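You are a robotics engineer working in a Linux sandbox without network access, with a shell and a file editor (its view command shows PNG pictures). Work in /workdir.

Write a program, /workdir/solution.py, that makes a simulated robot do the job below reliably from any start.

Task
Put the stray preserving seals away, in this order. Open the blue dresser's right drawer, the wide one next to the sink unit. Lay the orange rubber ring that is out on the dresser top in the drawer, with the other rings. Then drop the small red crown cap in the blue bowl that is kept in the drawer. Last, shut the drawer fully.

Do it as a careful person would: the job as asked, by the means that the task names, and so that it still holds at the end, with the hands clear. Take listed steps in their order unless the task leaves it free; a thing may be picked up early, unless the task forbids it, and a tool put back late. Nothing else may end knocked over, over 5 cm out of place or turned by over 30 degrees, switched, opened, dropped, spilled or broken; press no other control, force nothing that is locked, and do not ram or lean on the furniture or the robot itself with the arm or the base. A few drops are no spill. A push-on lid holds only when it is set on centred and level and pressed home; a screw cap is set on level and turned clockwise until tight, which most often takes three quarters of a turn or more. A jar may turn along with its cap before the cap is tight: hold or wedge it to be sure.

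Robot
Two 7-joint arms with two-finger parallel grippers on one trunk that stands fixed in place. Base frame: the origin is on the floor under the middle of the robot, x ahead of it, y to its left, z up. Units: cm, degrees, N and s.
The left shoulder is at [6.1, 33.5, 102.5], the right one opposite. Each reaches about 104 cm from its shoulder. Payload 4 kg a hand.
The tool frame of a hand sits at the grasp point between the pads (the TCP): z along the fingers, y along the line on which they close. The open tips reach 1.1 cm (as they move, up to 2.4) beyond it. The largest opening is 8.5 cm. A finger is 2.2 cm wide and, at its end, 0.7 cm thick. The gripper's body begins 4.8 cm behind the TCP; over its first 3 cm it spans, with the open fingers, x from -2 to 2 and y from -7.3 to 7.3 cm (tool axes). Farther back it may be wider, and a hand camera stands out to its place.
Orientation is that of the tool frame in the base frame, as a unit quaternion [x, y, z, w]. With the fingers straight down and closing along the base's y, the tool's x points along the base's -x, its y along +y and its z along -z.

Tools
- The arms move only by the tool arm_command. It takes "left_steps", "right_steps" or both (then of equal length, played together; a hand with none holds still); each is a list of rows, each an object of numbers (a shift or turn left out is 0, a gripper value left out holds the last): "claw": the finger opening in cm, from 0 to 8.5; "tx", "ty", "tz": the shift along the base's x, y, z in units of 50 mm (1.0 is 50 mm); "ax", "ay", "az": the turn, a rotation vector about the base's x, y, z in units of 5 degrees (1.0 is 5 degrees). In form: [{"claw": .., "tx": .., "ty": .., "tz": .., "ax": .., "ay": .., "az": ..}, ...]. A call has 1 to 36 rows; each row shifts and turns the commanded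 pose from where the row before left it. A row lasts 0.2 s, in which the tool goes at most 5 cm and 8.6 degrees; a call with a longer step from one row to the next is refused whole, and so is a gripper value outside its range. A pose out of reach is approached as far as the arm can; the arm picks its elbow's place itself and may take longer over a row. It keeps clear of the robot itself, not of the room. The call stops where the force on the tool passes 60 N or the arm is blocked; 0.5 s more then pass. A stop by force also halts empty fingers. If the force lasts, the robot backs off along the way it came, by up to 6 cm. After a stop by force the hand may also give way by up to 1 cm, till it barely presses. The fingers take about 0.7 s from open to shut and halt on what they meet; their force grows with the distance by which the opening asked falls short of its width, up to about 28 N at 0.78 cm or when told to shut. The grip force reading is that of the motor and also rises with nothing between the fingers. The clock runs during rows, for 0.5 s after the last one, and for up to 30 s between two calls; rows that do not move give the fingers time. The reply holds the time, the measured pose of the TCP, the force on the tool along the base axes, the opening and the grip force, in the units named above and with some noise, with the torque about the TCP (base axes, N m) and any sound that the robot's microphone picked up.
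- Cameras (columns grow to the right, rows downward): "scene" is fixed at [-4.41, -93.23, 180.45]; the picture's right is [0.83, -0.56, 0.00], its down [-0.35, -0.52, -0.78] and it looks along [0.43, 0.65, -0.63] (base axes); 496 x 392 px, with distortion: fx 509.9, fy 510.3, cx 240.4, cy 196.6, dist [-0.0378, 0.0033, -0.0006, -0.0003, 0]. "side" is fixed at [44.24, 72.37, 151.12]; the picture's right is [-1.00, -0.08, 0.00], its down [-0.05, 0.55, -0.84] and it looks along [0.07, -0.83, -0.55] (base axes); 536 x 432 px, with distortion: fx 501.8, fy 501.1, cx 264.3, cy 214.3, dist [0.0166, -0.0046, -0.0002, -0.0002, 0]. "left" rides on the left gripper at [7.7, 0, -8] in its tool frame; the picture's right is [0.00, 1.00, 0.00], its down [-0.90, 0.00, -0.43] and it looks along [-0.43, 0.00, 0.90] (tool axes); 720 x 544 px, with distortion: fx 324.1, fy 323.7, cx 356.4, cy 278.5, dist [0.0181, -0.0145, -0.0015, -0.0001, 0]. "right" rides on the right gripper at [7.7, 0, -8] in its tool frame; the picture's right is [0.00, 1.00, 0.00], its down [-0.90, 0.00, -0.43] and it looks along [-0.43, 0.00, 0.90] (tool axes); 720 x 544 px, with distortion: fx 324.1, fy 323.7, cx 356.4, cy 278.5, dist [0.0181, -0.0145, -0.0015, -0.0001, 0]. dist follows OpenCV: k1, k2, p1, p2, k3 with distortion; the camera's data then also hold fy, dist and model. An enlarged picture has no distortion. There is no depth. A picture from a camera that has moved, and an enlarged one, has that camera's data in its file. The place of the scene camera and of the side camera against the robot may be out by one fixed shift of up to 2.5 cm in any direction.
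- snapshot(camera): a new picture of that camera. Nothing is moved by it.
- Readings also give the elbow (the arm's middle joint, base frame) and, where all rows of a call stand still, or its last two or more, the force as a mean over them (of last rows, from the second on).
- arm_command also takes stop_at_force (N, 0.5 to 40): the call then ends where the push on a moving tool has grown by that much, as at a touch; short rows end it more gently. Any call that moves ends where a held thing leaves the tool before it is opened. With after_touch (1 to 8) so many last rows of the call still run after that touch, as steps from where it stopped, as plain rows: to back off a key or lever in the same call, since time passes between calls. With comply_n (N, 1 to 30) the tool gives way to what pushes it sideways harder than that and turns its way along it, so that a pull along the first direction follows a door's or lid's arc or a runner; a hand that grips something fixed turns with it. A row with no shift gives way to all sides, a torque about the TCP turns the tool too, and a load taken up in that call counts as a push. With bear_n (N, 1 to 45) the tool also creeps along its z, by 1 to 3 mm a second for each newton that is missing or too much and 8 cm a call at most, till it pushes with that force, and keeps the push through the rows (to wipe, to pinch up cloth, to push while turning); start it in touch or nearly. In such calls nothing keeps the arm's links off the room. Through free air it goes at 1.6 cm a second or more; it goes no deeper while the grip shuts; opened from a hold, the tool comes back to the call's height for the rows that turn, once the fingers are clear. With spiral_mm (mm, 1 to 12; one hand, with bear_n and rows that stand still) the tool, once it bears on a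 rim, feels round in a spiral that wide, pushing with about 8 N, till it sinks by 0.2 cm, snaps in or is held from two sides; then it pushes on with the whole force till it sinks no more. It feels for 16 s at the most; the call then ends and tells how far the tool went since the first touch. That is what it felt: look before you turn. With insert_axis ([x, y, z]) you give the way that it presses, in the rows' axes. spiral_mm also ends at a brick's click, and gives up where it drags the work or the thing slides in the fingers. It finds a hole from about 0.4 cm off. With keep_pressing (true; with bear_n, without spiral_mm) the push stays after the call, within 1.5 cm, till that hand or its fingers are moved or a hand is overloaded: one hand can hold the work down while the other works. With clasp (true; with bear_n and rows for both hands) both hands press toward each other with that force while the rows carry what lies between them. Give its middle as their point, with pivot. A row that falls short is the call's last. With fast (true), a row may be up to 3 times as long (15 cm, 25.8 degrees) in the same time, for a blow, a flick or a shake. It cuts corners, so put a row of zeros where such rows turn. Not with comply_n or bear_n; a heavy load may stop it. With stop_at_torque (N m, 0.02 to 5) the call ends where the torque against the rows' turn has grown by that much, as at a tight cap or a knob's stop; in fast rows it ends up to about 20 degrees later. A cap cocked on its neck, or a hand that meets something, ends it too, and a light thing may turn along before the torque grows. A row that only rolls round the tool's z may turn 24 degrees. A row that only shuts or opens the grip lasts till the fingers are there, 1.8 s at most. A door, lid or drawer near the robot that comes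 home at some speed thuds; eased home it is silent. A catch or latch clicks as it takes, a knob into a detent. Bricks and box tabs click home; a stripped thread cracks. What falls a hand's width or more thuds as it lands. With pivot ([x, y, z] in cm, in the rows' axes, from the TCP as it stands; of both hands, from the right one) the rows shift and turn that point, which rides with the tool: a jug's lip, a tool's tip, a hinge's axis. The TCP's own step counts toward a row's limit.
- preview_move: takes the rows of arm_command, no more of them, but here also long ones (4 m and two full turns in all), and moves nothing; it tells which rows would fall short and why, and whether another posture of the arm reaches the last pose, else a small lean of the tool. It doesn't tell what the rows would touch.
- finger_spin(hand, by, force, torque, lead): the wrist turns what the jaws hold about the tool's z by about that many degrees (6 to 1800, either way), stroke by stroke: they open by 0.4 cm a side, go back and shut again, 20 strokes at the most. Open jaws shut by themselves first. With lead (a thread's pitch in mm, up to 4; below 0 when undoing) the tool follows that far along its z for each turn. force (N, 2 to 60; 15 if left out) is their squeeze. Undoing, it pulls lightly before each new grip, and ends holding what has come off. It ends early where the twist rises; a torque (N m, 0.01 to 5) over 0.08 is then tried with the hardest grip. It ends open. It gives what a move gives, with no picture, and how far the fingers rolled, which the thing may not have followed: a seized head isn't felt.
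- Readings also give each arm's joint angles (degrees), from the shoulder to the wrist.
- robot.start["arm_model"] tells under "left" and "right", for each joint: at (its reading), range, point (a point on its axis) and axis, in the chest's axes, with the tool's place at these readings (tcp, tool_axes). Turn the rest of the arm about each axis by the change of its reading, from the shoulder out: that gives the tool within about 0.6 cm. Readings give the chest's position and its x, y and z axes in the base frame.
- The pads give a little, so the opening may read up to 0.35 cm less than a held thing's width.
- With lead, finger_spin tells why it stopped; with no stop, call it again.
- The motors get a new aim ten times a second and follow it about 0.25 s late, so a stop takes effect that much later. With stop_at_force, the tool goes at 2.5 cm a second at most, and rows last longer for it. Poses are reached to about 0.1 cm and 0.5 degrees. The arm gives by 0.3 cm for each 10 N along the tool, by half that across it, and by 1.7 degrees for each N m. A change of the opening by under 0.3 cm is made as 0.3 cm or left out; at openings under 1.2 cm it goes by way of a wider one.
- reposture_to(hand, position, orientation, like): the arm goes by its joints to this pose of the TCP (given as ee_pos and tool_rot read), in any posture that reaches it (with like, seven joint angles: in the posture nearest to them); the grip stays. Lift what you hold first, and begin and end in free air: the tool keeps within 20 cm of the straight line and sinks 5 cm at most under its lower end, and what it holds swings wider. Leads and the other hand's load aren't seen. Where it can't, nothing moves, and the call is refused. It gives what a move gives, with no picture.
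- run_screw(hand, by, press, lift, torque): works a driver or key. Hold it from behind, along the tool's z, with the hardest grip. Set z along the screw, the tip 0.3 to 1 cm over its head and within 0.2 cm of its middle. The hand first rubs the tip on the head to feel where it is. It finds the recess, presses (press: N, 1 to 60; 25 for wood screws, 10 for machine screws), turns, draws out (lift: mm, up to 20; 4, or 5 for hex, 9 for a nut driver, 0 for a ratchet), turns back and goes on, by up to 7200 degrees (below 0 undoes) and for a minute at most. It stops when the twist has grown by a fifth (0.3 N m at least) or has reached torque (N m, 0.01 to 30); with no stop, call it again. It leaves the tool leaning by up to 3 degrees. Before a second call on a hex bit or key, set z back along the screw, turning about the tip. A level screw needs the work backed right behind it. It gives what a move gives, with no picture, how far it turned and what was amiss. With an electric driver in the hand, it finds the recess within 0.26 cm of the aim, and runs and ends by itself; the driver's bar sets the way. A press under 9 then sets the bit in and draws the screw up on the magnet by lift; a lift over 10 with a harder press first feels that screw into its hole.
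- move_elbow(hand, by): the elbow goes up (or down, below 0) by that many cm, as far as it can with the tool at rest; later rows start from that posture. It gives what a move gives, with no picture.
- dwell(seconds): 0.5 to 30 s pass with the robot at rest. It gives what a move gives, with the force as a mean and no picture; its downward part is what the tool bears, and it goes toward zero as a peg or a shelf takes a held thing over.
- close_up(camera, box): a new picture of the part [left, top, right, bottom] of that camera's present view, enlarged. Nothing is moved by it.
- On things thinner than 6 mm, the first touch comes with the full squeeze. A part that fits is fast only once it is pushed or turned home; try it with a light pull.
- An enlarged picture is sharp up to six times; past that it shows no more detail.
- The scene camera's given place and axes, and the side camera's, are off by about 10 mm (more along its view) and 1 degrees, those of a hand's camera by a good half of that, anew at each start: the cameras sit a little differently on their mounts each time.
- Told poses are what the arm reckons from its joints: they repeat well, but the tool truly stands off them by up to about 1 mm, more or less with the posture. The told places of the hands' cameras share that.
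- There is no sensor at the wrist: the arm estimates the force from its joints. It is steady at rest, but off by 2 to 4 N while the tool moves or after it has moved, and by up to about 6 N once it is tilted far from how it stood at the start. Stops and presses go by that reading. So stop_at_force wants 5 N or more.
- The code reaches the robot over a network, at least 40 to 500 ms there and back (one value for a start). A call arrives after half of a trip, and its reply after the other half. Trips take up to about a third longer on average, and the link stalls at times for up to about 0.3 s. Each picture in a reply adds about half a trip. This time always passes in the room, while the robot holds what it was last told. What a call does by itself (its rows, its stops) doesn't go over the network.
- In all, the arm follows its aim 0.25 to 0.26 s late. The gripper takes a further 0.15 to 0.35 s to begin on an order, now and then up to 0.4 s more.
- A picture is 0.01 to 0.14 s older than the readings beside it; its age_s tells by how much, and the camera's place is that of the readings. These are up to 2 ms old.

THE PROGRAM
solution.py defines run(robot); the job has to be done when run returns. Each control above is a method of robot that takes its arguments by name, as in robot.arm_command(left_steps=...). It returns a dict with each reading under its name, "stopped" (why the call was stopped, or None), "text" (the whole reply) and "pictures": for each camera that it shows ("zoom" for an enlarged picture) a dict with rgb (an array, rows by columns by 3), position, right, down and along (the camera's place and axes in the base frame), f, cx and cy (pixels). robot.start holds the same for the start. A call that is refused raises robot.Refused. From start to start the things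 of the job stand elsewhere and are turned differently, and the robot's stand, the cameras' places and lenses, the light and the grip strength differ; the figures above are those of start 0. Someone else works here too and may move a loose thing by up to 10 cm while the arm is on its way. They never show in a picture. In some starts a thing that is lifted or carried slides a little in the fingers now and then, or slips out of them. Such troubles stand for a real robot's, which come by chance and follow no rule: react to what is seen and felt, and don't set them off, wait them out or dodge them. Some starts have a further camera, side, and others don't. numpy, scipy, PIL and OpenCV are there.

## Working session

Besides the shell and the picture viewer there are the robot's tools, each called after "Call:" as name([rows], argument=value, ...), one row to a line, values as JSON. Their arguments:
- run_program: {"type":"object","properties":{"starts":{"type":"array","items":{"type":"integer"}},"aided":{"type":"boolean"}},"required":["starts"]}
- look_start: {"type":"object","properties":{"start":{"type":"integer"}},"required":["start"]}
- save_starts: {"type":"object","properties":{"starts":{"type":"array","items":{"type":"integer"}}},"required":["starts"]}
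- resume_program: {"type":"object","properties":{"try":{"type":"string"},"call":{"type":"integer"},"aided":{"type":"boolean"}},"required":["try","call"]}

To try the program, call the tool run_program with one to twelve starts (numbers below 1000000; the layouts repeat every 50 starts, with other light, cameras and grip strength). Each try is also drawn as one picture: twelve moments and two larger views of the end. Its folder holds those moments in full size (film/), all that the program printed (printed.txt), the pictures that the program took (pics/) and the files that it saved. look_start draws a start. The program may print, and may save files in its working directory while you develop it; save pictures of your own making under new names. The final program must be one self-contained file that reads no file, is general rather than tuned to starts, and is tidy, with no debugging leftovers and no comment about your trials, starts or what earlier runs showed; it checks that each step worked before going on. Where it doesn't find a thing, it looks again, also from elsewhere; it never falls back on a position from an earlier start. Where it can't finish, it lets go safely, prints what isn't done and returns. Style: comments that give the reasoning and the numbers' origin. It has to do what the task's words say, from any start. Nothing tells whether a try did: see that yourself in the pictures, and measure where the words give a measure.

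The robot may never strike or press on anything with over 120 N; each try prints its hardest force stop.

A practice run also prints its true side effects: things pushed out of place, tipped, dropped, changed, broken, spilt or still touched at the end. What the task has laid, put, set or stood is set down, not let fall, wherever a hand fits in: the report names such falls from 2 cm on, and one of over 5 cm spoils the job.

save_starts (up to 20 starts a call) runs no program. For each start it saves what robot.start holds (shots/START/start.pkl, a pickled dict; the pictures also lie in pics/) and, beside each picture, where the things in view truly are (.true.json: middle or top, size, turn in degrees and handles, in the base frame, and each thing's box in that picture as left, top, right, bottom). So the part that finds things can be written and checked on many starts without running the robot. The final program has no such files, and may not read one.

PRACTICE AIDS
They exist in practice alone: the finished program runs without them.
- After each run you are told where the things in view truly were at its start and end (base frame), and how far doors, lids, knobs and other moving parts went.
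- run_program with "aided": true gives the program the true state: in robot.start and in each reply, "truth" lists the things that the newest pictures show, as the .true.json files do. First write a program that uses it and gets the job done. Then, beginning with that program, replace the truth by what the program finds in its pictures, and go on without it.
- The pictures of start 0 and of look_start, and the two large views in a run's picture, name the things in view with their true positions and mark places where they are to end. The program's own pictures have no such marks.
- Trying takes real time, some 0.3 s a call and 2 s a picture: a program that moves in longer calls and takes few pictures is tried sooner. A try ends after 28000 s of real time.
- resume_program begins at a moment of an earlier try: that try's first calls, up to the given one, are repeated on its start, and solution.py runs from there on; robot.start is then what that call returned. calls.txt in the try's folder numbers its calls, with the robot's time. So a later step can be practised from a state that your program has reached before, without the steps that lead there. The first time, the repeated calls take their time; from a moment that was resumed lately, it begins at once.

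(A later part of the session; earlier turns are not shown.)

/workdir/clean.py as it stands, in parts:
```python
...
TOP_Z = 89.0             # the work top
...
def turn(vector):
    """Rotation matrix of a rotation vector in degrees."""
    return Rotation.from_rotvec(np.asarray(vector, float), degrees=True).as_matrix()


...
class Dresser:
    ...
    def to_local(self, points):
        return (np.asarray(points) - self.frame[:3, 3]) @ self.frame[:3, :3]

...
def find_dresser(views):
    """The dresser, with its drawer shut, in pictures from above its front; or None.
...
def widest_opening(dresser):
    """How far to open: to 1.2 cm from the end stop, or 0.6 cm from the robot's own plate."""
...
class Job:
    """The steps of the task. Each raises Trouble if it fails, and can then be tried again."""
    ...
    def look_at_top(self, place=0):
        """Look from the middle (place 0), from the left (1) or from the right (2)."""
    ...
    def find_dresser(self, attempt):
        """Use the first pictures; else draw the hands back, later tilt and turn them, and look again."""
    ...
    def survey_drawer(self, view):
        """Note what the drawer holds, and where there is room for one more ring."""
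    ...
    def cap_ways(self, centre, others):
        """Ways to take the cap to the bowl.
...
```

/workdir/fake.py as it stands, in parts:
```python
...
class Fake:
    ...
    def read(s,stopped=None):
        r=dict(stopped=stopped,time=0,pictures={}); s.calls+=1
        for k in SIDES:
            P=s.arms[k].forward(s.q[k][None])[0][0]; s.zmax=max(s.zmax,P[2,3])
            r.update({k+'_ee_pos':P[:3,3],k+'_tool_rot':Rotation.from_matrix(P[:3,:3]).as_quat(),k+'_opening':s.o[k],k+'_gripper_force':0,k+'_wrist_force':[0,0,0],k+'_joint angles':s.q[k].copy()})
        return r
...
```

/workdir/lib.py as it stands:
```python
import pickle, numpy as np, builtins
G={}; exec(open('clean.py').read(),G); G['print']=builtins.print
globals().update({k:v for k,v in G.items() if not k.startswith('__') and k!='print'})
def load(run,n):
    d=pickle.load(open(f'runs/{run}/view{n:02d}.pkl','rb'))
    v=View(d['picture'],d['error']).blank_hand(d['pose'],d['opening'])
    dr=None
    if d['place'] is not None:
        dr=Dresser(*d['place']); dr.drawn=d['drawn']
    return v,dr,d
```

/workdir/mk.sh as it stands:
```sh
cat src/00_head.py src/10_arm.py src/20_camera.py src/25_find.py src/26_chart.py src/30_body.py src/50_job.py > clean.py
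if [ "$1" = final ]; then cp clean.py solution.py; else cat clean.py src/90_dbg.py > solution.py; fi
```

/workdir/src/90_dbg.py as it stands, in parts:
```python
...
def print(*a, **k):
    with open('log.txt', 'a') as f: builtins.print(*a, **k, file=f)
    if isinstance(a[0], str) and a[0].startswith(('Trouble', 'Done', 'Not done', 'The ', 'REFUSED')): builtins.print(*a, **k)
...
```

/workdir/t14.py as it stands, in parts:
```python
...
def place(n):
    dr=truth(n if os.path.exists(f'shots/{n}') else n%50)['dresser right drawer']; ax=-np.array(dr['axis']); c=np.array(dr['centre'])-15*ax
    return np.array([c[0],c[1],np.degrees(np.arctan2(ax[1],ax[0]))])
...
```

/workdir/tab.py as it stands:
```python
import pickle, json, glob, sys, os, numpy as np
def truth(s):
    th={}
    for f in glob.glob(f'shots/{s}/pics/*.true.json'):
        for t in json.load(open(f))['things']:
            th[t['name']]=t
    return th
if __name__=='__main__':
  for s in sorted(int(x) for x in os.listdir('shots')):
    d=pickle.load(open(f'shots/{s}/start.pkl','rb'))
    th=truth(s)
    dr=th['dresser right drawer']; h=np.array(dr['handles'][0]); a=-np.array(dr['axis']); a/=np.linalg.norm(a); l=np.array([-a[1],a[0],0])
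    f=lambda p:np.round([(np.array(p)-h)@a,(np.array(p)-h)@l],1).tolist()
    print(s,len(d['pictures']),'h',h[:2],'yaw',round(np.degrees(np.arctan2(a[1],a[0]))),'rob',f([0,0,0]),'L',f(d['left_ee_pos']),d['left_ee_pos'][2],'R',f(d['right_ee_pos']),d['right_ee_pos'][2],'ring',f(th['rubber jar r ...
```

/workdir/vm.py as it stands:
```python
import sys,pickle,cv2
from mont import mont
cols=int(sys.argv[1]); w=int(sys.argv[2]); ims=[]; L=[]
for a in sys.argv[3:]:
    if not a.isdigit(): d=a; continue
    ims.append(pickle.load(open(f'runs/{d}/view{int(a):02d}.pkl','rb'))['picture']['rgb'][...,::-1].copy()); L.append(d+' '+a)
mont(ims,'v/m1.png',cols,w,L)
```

Call:
run_program(starts=[144,145,146,147,149,187])

```text
start 144: the program ran to its end; ended at 285 s after 162 calls; force stops 0; side effects: none; picture: runs/022_start144/film.png
truly, at the start (base frame, cm): dresser right drawer middle [79.5, -4.2, 75.0], slid to 0.0 (shut 0.0, open 32.2); rubber jar ring middle [73.8, 24.0, 89.3], turned -126.0 degrees; red crown cap middle [89.1, 5.3, 89.3], turned 59.0 degrees
truly, at the end (base frame, cm): dresser right drawer middle [79.5, -4.2, 75.0], slid to -0.0 (shut 0.0, open 32.2); rubber jar ring middle [76.8, 13.2, 73.9], turned -129.0 degrees; red crown cap middle [88.7, -21.4, 74.3], turned 98.0 degrees
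truly, parts that move: dresser right drawer slides from 0 (shut) to 322 (open) mm: 0 at the start, 0 to 308 on the way, -0 at the end; descaler spray trigger turns from 0 (shut) to 22 (open) degrees: -0 at the start, -0 to -0 on the way, -0 at the end; dresser right door turns from 0 (shut) to 95 (open) degrees: 0 at the start, 0 to 0 on the way, 0 at the end; glass cleaner trigger turns from 0 (shut) to 22 (open) degrees: -0 at the start, -0 to -0 on the way, -0 at the end; dresser upper right door turns from 0 (shut) to 95 (open) degrees: 0 at the start, 0 to 0 on the way, 0 at the end; dresser left drawer slides from 0 (shut) to 322 (open) mm: 0 at the start, 0 to 0 on the way, 0 at the end; sink drawer slides from 0 (shut) to 334 (open) mm: 0 at the start, 0 to 0 on the way, 0 at the end
Trouble: the cap slipped out of the fingers.
Trouble: the cap slipped out of the fingers.
Trouble: the cap no longer lies where it was seen.
Done: the ring and the cap are put away and the drawer is shut.

start 145: the program ran to its end; ended at 342 s after 159 calls; force stops 0; side effects: none; picture: runs/022_start145/film.png
truly, at the start (base frame, cm): dresser right drawer middle [74.5, -4.2, 75.0], slid to 0.0 (shut 0.0, open 32.2); rubber jar ring middle [66.9, 34.3, 89.3], turned 77.0 degrees; red crown cap middle [83.4, 10.1, 89.3], turned 18.0 degrees; descaler spray trigger middle [80.0, 38.7, 106.2], turned to -0.0 degrees (shut 0.0, open 22.0); sponge middle [68.6, 47.0, 90.6]
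truly, at the end (base frame, cm): dresser right drawer middle [74.5, -4.2, 75.0], slid to -0.0 (shut 0.0, open 32.2); rubber jar ring middle [79.2, -10.9, 74.4], turned 106.0 degrees; red crown cap middle [91.6, -17.5, 74.3], turned 43.0 degrees
truly, parts that move: dresser right drawer slides from 0 (shut) to 322 (open) mm: 0 at the start, 0 to 309.1 on the way, -0 at the end; descaler spray trigger turns from 0 (shut) to 22 (open) degrees: -0 at the start, -0 to -0 on the way, -0 at the end; dresser right door turns from 0 (shut) to 95 (open) degrees: 0 at the start, 0 to 0 on the way, -0 at the end; glass cleaner trigger turns from 0 (shut) to 22 (open) degrees: -0 at the start, -0 to -0 on the way, -0 at the end; dresser left drawer slides from 0 (shut) to 322 (open) mm: 0 at the start, 0 to 0 on the way, 0 at the end; sink drawer slides from 0 (shut) to 334 (open) mm: 0 at the start, 0 to 0 on the way, 0 at the end
Trouble: the cap slipped out of the fingers.
Trouble: the fingers shut to 3.5 cm, not on the cap.
Done: the ring and the cap are put away and the drawer is shut.

start 146: the program ran to its end; ended at 235 s after 125 calls; force stops 0; side effects: none; picture: runs/022_start146/film.png
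truly, at the start (base frame, cm): dresser right drawer middle [84.5, -9.2, 75.0], slid to 0.0 (shut 0.0, open 32.2); rubber jar ring middle [81.4, 4.8, 89.3], turned -4.0 degrees; red crown cap middle [88.9, -6.0, 89.3], turned -175.0 degrees
truly, at the end (base frame, cm): dresser right drawer middle [84.5, -9.2, 75.0], slid to -0.0 (shut 0.0, open 32.2); rubber jar ring middle [81.9, 7.7, 73.9], turned 25.0 degrees; red crown cap middle [101.7, -24.9, 74.3], turned -152.0 degrees
truly, parts that move: dresser right drawer slides from 0 (shut) to 322 (open) mm: 0 at the start, 0 to 310.5 on the way, -0 at the end; dresser right door turns from 0 (shut) to 95 (open) degrees: 0 at the start, 0 to 0 on the way, -0 at the end; dresser upper right door turns from 0 (shut) to 95 (open) degrees: 0 at the start, 0 to 0 on the way, 0 at the end; descaler spray trigger turns from 0 (shut) to 22 (open) degrees: -0 at the start, -0 to -0 on the way, -0 at the end; glass cleaner trigger turns from 0 (shut) to 22 (open) degrees: -0 at the start, -0 to -0 on the way, -0 at the end; sink drawer slides from 0 (shut) to 334 (open) mm: 0 at the start, 0 to 0 on the way, 0 at the end
Trouble: the cap slipped out of the fingers.
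Done: the ring and the cap are put away and the drawer is shut.

start 147: the program ran to its end; ended at 273 s after 146 calls; force stops 0; side effects: none; picture: runs/022_start147/film.png
truly, at the start (base frame, cm): dresser right drawer middle [79.5, -9.2, 75.0], slid to 0.0 (shut 0.0, open 32.2); rubber jar ring middle [87.1, 18.2, 89.3], turned 5.0 degrees; red crown cap middle [82.8, -3.2, 89.3], turned -88.0 degrees
truly, at the end (base frame, cm): dresser right drawer middle [79.5, -9.2, 75.0], slid to -0.0 (shut 0.0, open 32.2); rubber jar ring middle [76.0, 6.5, 73.9], turned 15.0 degrees; red crown cap middle [98.1, -24.7, 74.3], turned -98.0 degrees
truly, parts that move: dresser right drawer slides from 0 (shut) to 322 (open) mm: 0 at the start, 0 to 309 on the way, -0 at the end; dresser right door turns from 0 (shut) to 95 (open) degrees: 0 at the start, 0 to 0 on the way, -0 at the end; descaler spray trigger turns from 0 (shut) to 22 (open) degrees: -0 at the start, -0 to -0 on the way, -0 at the end; pegs drawer slides from 0 (shut) to 130 (open) mm: 0 at the start, 0 to 0 on the way, 0 at the end; labels drawer slides from 0 (shut) to 130 (open) mm: 0 at the start, 0 to 0 on the way, 0 at the end; dresser left drawer slides from 0 (shut) to 322 (open) mm: 0 at the start, 0 to 0 on the way, 0 at the end; clips drawer slides from 0 (shut) to 130 (open) mm: 0 at the start, 0 to 0 on the way, 0 at the end; glass cleaner trigger turns from 0 (shut) to 22 (open) degrees: -0 at the start, -0 to -0 on the way, -0 at the end
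Trouble: the cap slipped out of the fingers.
Done: the ring and the cap are put away and the drawer is shut.

start 149: the program ran to its end; ended at 582 s after 287 calls; force stops 0; side effects: none; picture: runs/022_start149/film.png
truly, at the start (base frame, cm): dresser right drawer middle [79.5, -9.2, 75.0], slid to 0.0 (shut 0.0, open 32.2); rubber jar ring middle [69.1, 11.8, 89.3], turned 13.0 degrees; red crown cap middle [73.1, -7.2, 89.3], turned 28.0 degrees
truly, at the end (base frame, cm): dresser right drawer middle [48.7, -9.1, 75.0], slid to 30.83 (shut 0.0, open 32.2); rubber jar ring middle [45.2, 6.1, 73.9], turned 14.0 degrees; dresser right drawer top [55.5, -9.1, 73.6], turned -90.0 degrees; red crown cap middle [48.7, -21.2, 75.2], turned -63.0 degrees; kernel bowl middle [58.2, -24.0, 75.7], turned 180.0 degrees; jar spring clip middle [40.4, -24.1, 74.0], turned 111.0 degrees; jar spring clip middle [40.4, -19.8, 74.0], turned 24.0 degrees; jar spring clip middle [42.7, -23.9, 74.0], turned 129.0 degrees; jar spring clip middle [43.9, -20.2, 74.0], turned 56.0 degrees; jar spring clip middle [43.6, -27.8, 74.0], turned -1.0 degrees; jar spring clip middle [46.6, -19.2, 74.0], turned 118.0 degrees; jar spring clip middle [47.9, -23.9, 74.0], turned 27.0 degrees; jar spring clip middle [47.8, -16.7, 74.0], turned 167.0 degrees; rubber jar ring middle [47.3, -4.3, 73.9], turned -42.0 degrees
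truly, parts that move: dresser right drawer slides from 0 (shut) to 322 (open) mm: 0 at the start, 0 to 308.3 on the way, 308.3 at the end; descaler spray trigger turns from 0 (shut) to 22 (open) degrees: -0 at the start, -0 to -0 on the way, -0 at the end; dresser right door turns from 0 (shut) to 95 (open) degrees: 0 at the start, 0 to 0 on the way, -0 at the end; glass cleaner trigger turns from 0 (shut) to 22 (open) degrees: -0 at the start, -0 to -0 on the way, -0 at the end; dresser upper left door turns from 0 (shut) to 95 (open) degrees: 0 at the start, 0 to 0 on the way, 0 at the end; dresser upper right door turns from 0 (shut) to 95 (open) degrees: 0 at the start, 0 to 0 on the way, 0 at the end; dresser left drawer slides from 0 (shut) to 322 (open) mm: 0 at the start, 0 to 0 on the way, 0 at the end; sink drawer slides from 0 (shut) to 334 (open) mm: 0 at the start, 0 to 0 on the way, 0 at the end
Trouble: the cap slipped out of the fingers.
Trouble: the fingers shut to 1.7 cm, not on the cap.
Trouble: the cap was not seen.
Trouble: the cap was not seen.
Trouble: the cap was not seen.
Trouble: the cap was not seen.
Trouble: the cap was not seen.
Trouble: the cap was not seen.
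Not done: drop the cap in the bowl, shut the drawer.

start 187: the program ran to its end; ended at 263 s after 132 calls; force stops 0; side effects: none; picture: runs/022_start187/film.png
truly, at the start (base frame, cm): dresser right drawer middle [74.5, 15.9, 75.0], slid to 0.0 (shut 0.0, open 32.2); rubber jar ring middle [84.5, 36.5, 89.3], turned 165.0 degrees; red crown cap middle [87.5, 19.9, 89.3], turned -63.0 degrees
truly, at the end (base frame, cm): dresser right drawer middle [43.6, 15.9, 75.0], slid to 30.96 (shut 0.0, open 32.2); rubber jar ring middle [51.7, 8.8, 73.9], turned 151.0 degrees; dresser right drawer top [50.3, 15.9, 73.6], turned -90.0 degrees; red crown cap middle [97.2, 19.9, 89.3], turned -65.0 degrees; kernel bowl middle [62.6, 2.7, 75.7], turned 15.0 degrees; rubber jar ring middle [42.1, 20.8, 73.9], turned -42.0 degrees; jar spring clip middle [42.7, 8.2, 74.0], turned 168.0 degrees; jar spring clip middle [35.3, 5.2, 74.0], turned 24.0 degrees; jar spring clip middle [38.8, 4.8, 74.0], turned 56.0 degrees; rubber jar ring middle [49.6, 28.2, 73.9], turned -169.0 degrees; jar spring clip middle [41.6, 5.1, 74.0], turned 97.0 degrees; jar spring clip middle [35.3, 0.9, 74.0], turned 111.0 degrees; jar spring clip middle [37.5, 1.1, 74.0], turned 129.0 degrees; rubber jar ring middle [54.2, 18.5, 73.9], turned 128.0 degrees; jar spring clip middle [42.8, 1.1, 74.0], turned 27.0 degrees
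truly, parts that move: dresser right drawer slides from 0 (shut) to 322 (open) mm: 0 at the start, 0 to 309.6 on the way, 309.6 at the end; glass cleaner trigger turns from 0 (shut) to 22 (open) degrees: -0 at the start, -0 to -0 on the way, -0 at the end; bike cleaner trigger turns from 0 (shut) to 22 (open) degrees: -0 at the start, -0 to -0 on the way, -0 at the end; descaler spray trigger turns from 0 (shut) to 22 (open) degrees: -0 at the start, -0 to -0 on the way, -0 at the end; dresser left drawer slides from 0 (shut) to 322 (open) mm: 0 at the start, 0 to 0 on the way, 0 at the end; dresser right door turns from 0 (shut) to 95 (open) degrees: 0 at the start, 0 to 0 on the way, -0 at the end; dresser upper right door turns from 0 (shut) to 95 (open) degrees: 0 at the start, 0 to 0 on the way, 0 at the end; sink drawer slides from 0 (shut) to 334 (open) mm: 0 at the start, 0 to 0 on the way, 0 at the end
Trouble: the cap no longer lies where it was seen.
Trouble: no clear way to the cap.
Trouble: no clear way to the cap.
Trouble: no clear way to the cap.
Trouble: no clear way to the cap.
Trouble: no clear way to the cap.
Trouble: no clear way to the cap.
Trouble: no clear way to the cap.
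Not done: drop the cap in the bowl, shut the drawer.
```

```bash
cd /workdir; sh mk.sh; grep -E "^(INJECT|Trouble|FOUND the cap|PLAN the cap|GRIP)" runs/022_start144/log.txt runs/022_start145/log.txt runs/022_start149/log.txt runs/022_start187/log.txt | cut -d: -f2- | cut -c1-110 | uniq | head -60; grep -B1 "slipped" runs/022_start144/log.txt | cut -c1-100; grep -n "FOUND the cap" runs/022_start187/log.txt | tail -1; python vm.py 2 700 022_start149 14 18 022_start145 20 022_start187 15
```

```text
GRIP 1.18
GRIP 0.67
FOUND the cap [23.49, 9.75, 89.0] view 9
PLAN the cap left 2.92 best 2.92 (40, 0) (30, -30) [-7.0, -17.0, 78.0] [8, 62, -52, 51, -101, -58, 121] r2:0+0
GRIP 3.07
Trouble: the cap slipped out of the fingers.
FOUND the cap [22.1, 10.12, 89.0] view 12
PLAN the cap left 2.87 best 2.87 (40, 0) (30, -30) [-7.0, -17.0, 78.0] [9, 58, -45, 55, -107, -53, 119] r2:1+0
GRIP 3.03
INJECT [-11.85, -15.21, 91.99]
Trouble: the cap slipped out of the fingers.
FOUND the cap [-13.08, -14.63, 73.6] view 16
PLAN the cap left 9.28 best 9.28 (0, 0) (30, -30) [-7.0, -17.0, 78.0] [37, 73, -51, 37, -132, -83, 130] r2:1+0
Trouble: the cap no longer lies where it was seen.
FOUND the cap [-13.11, -14.55, 73.6] view 19
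PLAN the cap left 8.93 best 8.93 (20, -15) (30, -30) [-7.0, -17.0, 78.0] [36, 60, -42, 72, -117, -56, 102] r2:
GRIP 3.07
GRIP 1.2
GRIP 0.6
FOUND the cap [23.0, 14.29, 89.0] view 9
PLAN the cap left 4.23 best 4.23 (40, 0) (58, 0) [-1.0, -13.0, 79.0] [6, 49, -36, 71, 68, 44, -66] r2:141+0 l3
GRIP 3.08
INJECT [-8.56, -13.09, 91.99]
Trouble: the cap slipped out of the fingers.
FOUND the cap [-8.89, -13.01, 73.6] view 13
PLAN the cap left 10.3 best 10.3 (20, 15) (58, 15) [-1.0, -14.0, 79.0] [42, 64, -42, 61, 61, 71, -103] r2:0+0 
GRIP 3.52
Trouble: the fingers shut to 3.5 cm, not on the cap.
FOUND the cap [-8.97, -11.75, 73.6] view 17
PLAN the cap left 6.86 best 6.86 (30, -30) (58, -15) [-1.0, -13.0, 79.0] [32, 52, -38, 96, 85, 38, -91] r2:0+0
GRIP 3.08
GRIP 1.2
GRIP 0.61
FOUND the cap [7.97, 1.92, 89.0] view 9
PLAN the cap left 2.43 best 2.43 (40, -15) (30, -15) [-8.0, -15.0, 78.0] [13, 52, -52, 77, -98, -51, 107] r2:0
GRIP 3.07
INJECT [-12.98, -13.63, 92.0]
Trouble: the cap slipped out of the fingers.
FOUND the cap [-16.68, -11.73, 73.6] view 13
PLAN the cap right 3.95 best 3.95 (0, 0) (30, -60) [-7.0, -14.0, 78.0] [57, 54, 69, 108, -58, 63, -24] l2:137+
GRIP 1.68
Trouble: the fingers shut to 1.7 cm, not on the cap.
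FOUND the cap None view 21
Trouble: the cap was not seen.
FOUND the cap None view 27
Trouble: the cap was not seen.
FOUND the cap None view 33
Trouble: the cap was not seen.
FOUND the cap None view 39
Trouble: the cap was not seen.
FOUND the cap None view 45
Trouble: the cap was not seen.
FOUND the cap None view 51
Trouble: the cap was not seen.
GRIP 1.2
GRIP 0.6
FOUND the cap [27.09, 4.05, 89.0] view 13
PLAN the cap left 5.06 best 5.06 (50, 0) (45, 0) [-1.0, -13.0, 79.0] [1, 45, -23, 84, 89, 24, -87] r2:0+0 l2:1
Trouble: the cap no longer lies where it was seen.
FOUND the cap [36.76, 4.11, 89.0] view 16
  t144 l tip [21.61, 9.87, 93.23] F [1.3, -0.8, 1.2] o 0.0 16.4 q [8, 63, -53, 49, -101, -58, 123] l
Trouble: the cap slipped out of the fingers.
--
  t185 l tip [-9.85, -15.2, 83.63] F [0.3, -1.2, 2.1] o 0.0 11.6 q [28, 57, -48, 79, -104, -49, 109]
Trouble: the cap slipped out of the fingers.
200:FOUND the cap [36.78, 4.03, 89.0] view 22
```

View /workdir/v/m1.png

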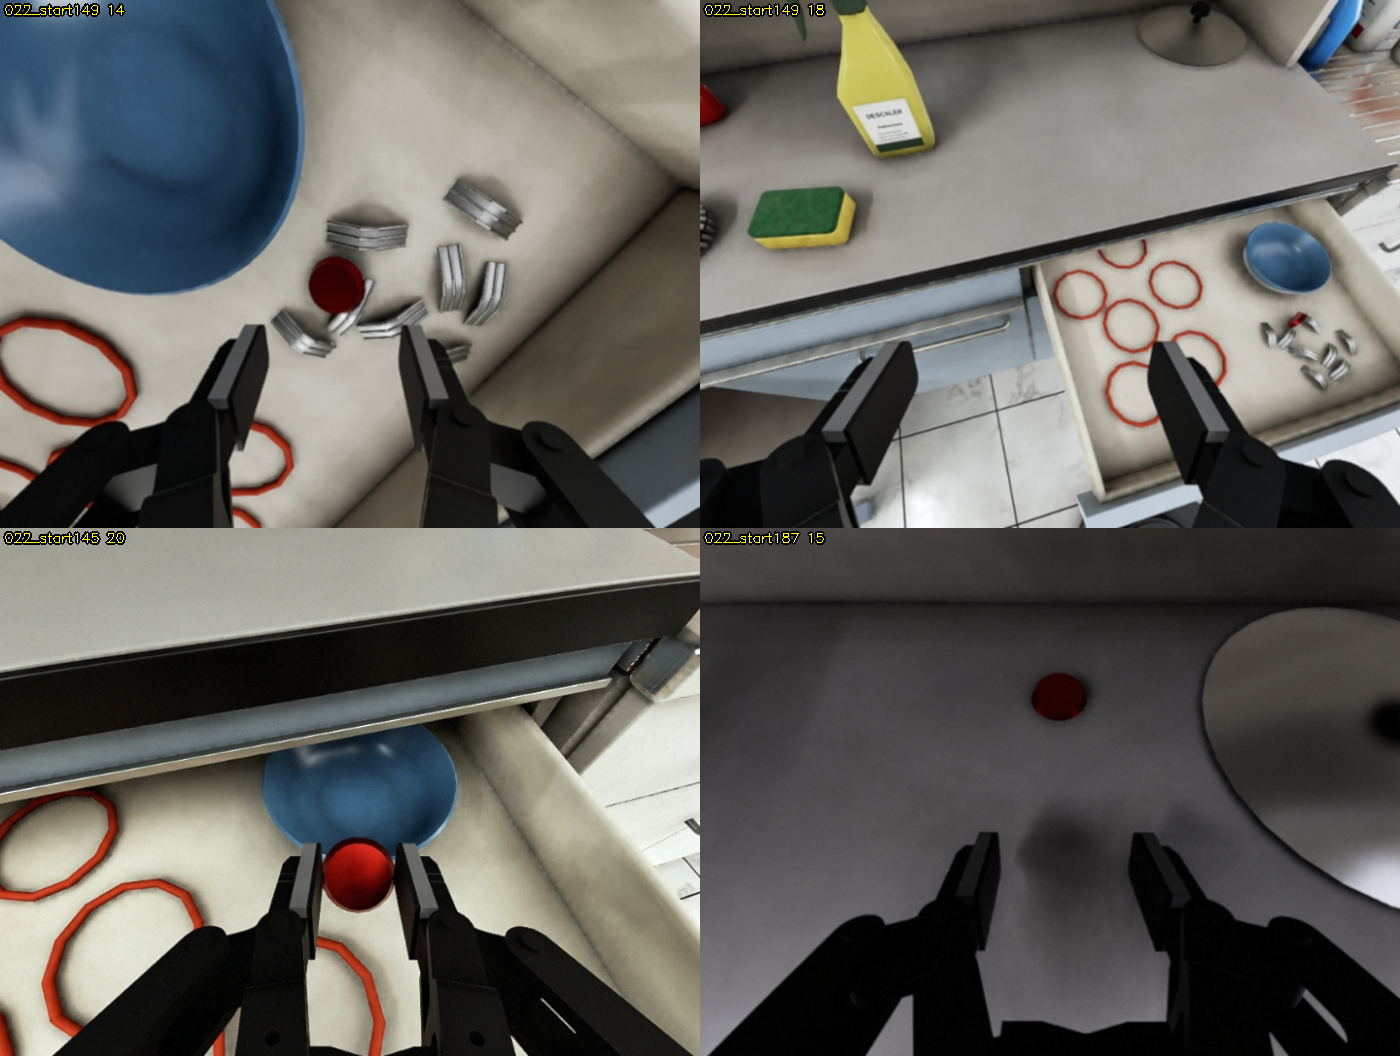

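```bash
cd /workdir; cat > t23.py <<'E'
"""planner reach for displaced caps"""
import sys; args=sys.argv[1:]; sys.argv=['x','q']
exec(open('fake.py').read())
from multiprocessing import Pool
def setup(n):
    r=Fake(n); j=Job(r); j.find_dresser(0); j.dresser.drawn=widest_opening(j.dresser)-0.2; j.survey_drawer(None); j.look_at_top()
    c=j.dresser.to_local(r.th['red crown cap']['centre']); c[2]=TOP_Z
    return j,c
def one(n):
    j,c=setup(n); out=[]
    for a in (0,45,90,135,180,225,270,315):
        p=c+turn([0,0,a])@[10,0,0]
        if p[0]<1 or p[1]<-25: continue
        if p[0]>26 and p[1]<-3.5: continue
        rated=j.cap_ways(p,np.zeros((0,2)))
        out.append((p[:2].round(0).tolist(),round(float(rated[0][0]),1) if rated else None))
    return n,j.dresser.place.round(0).tolist(),out
if __name__=='__main__':
    with Pool(2) as p:
        for n,pl,out in p.imap(one,[int(a) for a in args] or [n for n in range(50) if n!=48]):
            b=[o for o in out if o[1] is None or o[1]>9]
            if b: print(n,pl,b,flush=True)
E
export OMP_NUM_THREADS=1 OPENBLAS_NUM_THREADS=1; time python t23.py
```

```text
1 [52.0, 46.0, 45.0] [([32.0, 15.0], None), ([29.0, 22.0], None), ([22.0, 25.0], None), ([15.0, 22.0], None), ([12.0, 15.0], None), ([15.0, 8.0], None), ([22.0, 5.0], None), ([29.0, 8.0], None)]
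2 [74.0, 1.0, -0.0] [([28.0, -0.0], None)]
6 [70.0, -24.0, -0.0] [([37.0, 13.0], None), ([34.0, 20.0], None), ([34.0, 6.0], 10.3)]
11 [74.0, -4.0, -0.0] [([30.0, 17.0], None)]
18 [64.0, 1.0, -0.0] [([23.0, 31.0], None)]
21 [70.0, -4.0, -0.0] [([37.0, 21.0], None), ([34.0, 28.0], 13.1), ([27.0, 31.0], None), ([34.0, 14.0], 12.7)]
23 [54.0, -9.0, -0.0] [([36.0, 16.0], None)]
25 [74.0, 1.0, -0.0] [([36.0, 18.0], None), ([33.0, 25.0], None), ([33.0, 11.0], None)]
26 [74.0, 1.0, -0.0] [([33.0, 7.0], None), ([30.0, 14.0], 10.3), ([30.0, 0.0], None)]
34 [64.0, -9.0, -0.0] [([36.0, 11.0], None)]
37 [60.0, 16.0, -0.0] [([38.0, 4.0], None), ([35.0, 11.0], None), ([35.0, -3.0], None)]
39 [60.0, -4.0, -0.0] [([38.0, -0.0], None), ([35.0, 7.0], None)]
40 [70.0, -4.0, -0.0] [([19.0, 34.0], None)]
44 [64.0, -4.0, -0.0] [([35.0, 10.0], None)]
real	6m32.909s
user	11m55.957s
sys	0m1.639s
```

```bash
cd /workdir; ls runs/011_start48 runs/010_start48 | tr '\n' ' '; grep -E "^(PLAN|BOWL|VIEW)" runs/011_start48/log.txt | cut -c1-120 | tail -24; sed -n 1,40p t12.py
```

```text
runs/010_start48: calls.txt film film.png log.txt pics printed.txt solution.py view01.pkl view02.pkl view03.pkl view04.pkl view05.pkl view06.pkl view07.pkl view08.pkl view09.pkl view10.pkl view11.pkl view12.pkl view13.pkl view14.pkl view15.pkl view16.pkl  runs/011_start48: calls.txt film film.png log.txt pics printed.txt solution.py view01.pkl view02.pkl view03.pkl view04.pkl view05.pkl VIEW 1 left
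VIEW 2 right
PLAN the drawer's rail left 1.6 0.2847009496127734 [ 52.  89.   6.  97.  68.  82. -93.] 2
PLAN the drawer's front left 3.46 (-8, 10, 0, 180) [ -7.  28. -10. 101.  17.  45. -58.] 3
PLAN look at the drawer left 0.5 (0, 0, 0) [-10.  -8. -39. 120.  25.  60. -85.] 2
VIEW 3 left
PLAN low look right 0.77 (0, 0, 0) [ 40.  61. -35.  57.  54.  41. 142.] 2
VIEW 4 right
PLAN low look right 1.45 (-8, 0, 0) [ 19.  84. -77.  95. -24. -65.  86.] 2
VIEW 5 right
from lib import *
import glob,re,cv2,os
def bowl2(view,dresser):
    chart = Chart(view, dresser, BOWL_RIM_Z)
    def mean(values,band): return chart.share(np.where(chart.known,values,0),*band)/np.maximum(chart.share(chart.known,*band),0.05)
    R_=BOWL_RADIUS
    inner,rim,outer=(R_-1.0,R_-0.3),(R_-0.5,R_+0.1),(R_+0.1,R_+0.7)
    darker=mean(chart.light,outer)-mean(chart.light,inner)
    blue=mean(chart.blue,rim)
    sc=darker*blue*(chart.share(chart.known,*inner)>0.18)*(blue>0.6)
    sc[~((chart.points[...,0]>FRONT_THICK-dresser.drawn)&(np.abs(chart.points[...,1])<FLOOR_HALF))]=0
    k=np.unravel_index(sc.argmax(),sc.shape)
    return np.round(chart.points[k][:2],1).tolist(),round(float(darker[k]),2),round(float(blue[k]),2)
if __name__=='__main__':
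  for run,tr in (('011_start48',(10.9,-16.1)),('011_start1',(6.7,-13.6)),('011_start41',(-0.9,-13.7))):
    for n in (3,4,5):
      v,dr,d=load(run,n)
      if n==3: dr.drawn=find_drawn(v,dr)
      b=find_bowl(v,dr)
      print(run,n,tr,b is not None and np.round(b[:2],1).tolist(),bowl2(v,dr))
  for run in sorted(glob.glob('runs/01[34]_*')):
    log=open(run+'/log.txt').read(); run=run[5:]; out=[]
    for m in re.finditer(r'^BOWL (.*) view (\d+)',log,re.M):
        v,dr,d=load(run,int(m[2])); out.append((np.round(eval(m[1])[:2],1).tolist(),bowl2(v,dr))); bowl=np.array(eval(m[1]))
        if len(out)==1: b0=bowl
    reds=[]
    for n in [3]+[int(m[1]) for m in re.finditer(r'^INBOWL .* view (\d+)',log,re.M)]:
        v,dr,d=load(run,n); c=Chart(v,dr,BOWL_RIM_Z); r=seen(v,v.red,dr,c.points)[c.known&c.within(b0,0,BOWL_RADIUS-1)]
        reds.append([round(float(np.sum(r>t)*c.CELL**2),1) for t in (0,0.1,0.2,0.33)])
    print(run[4:],*out,'|',*reds)
```

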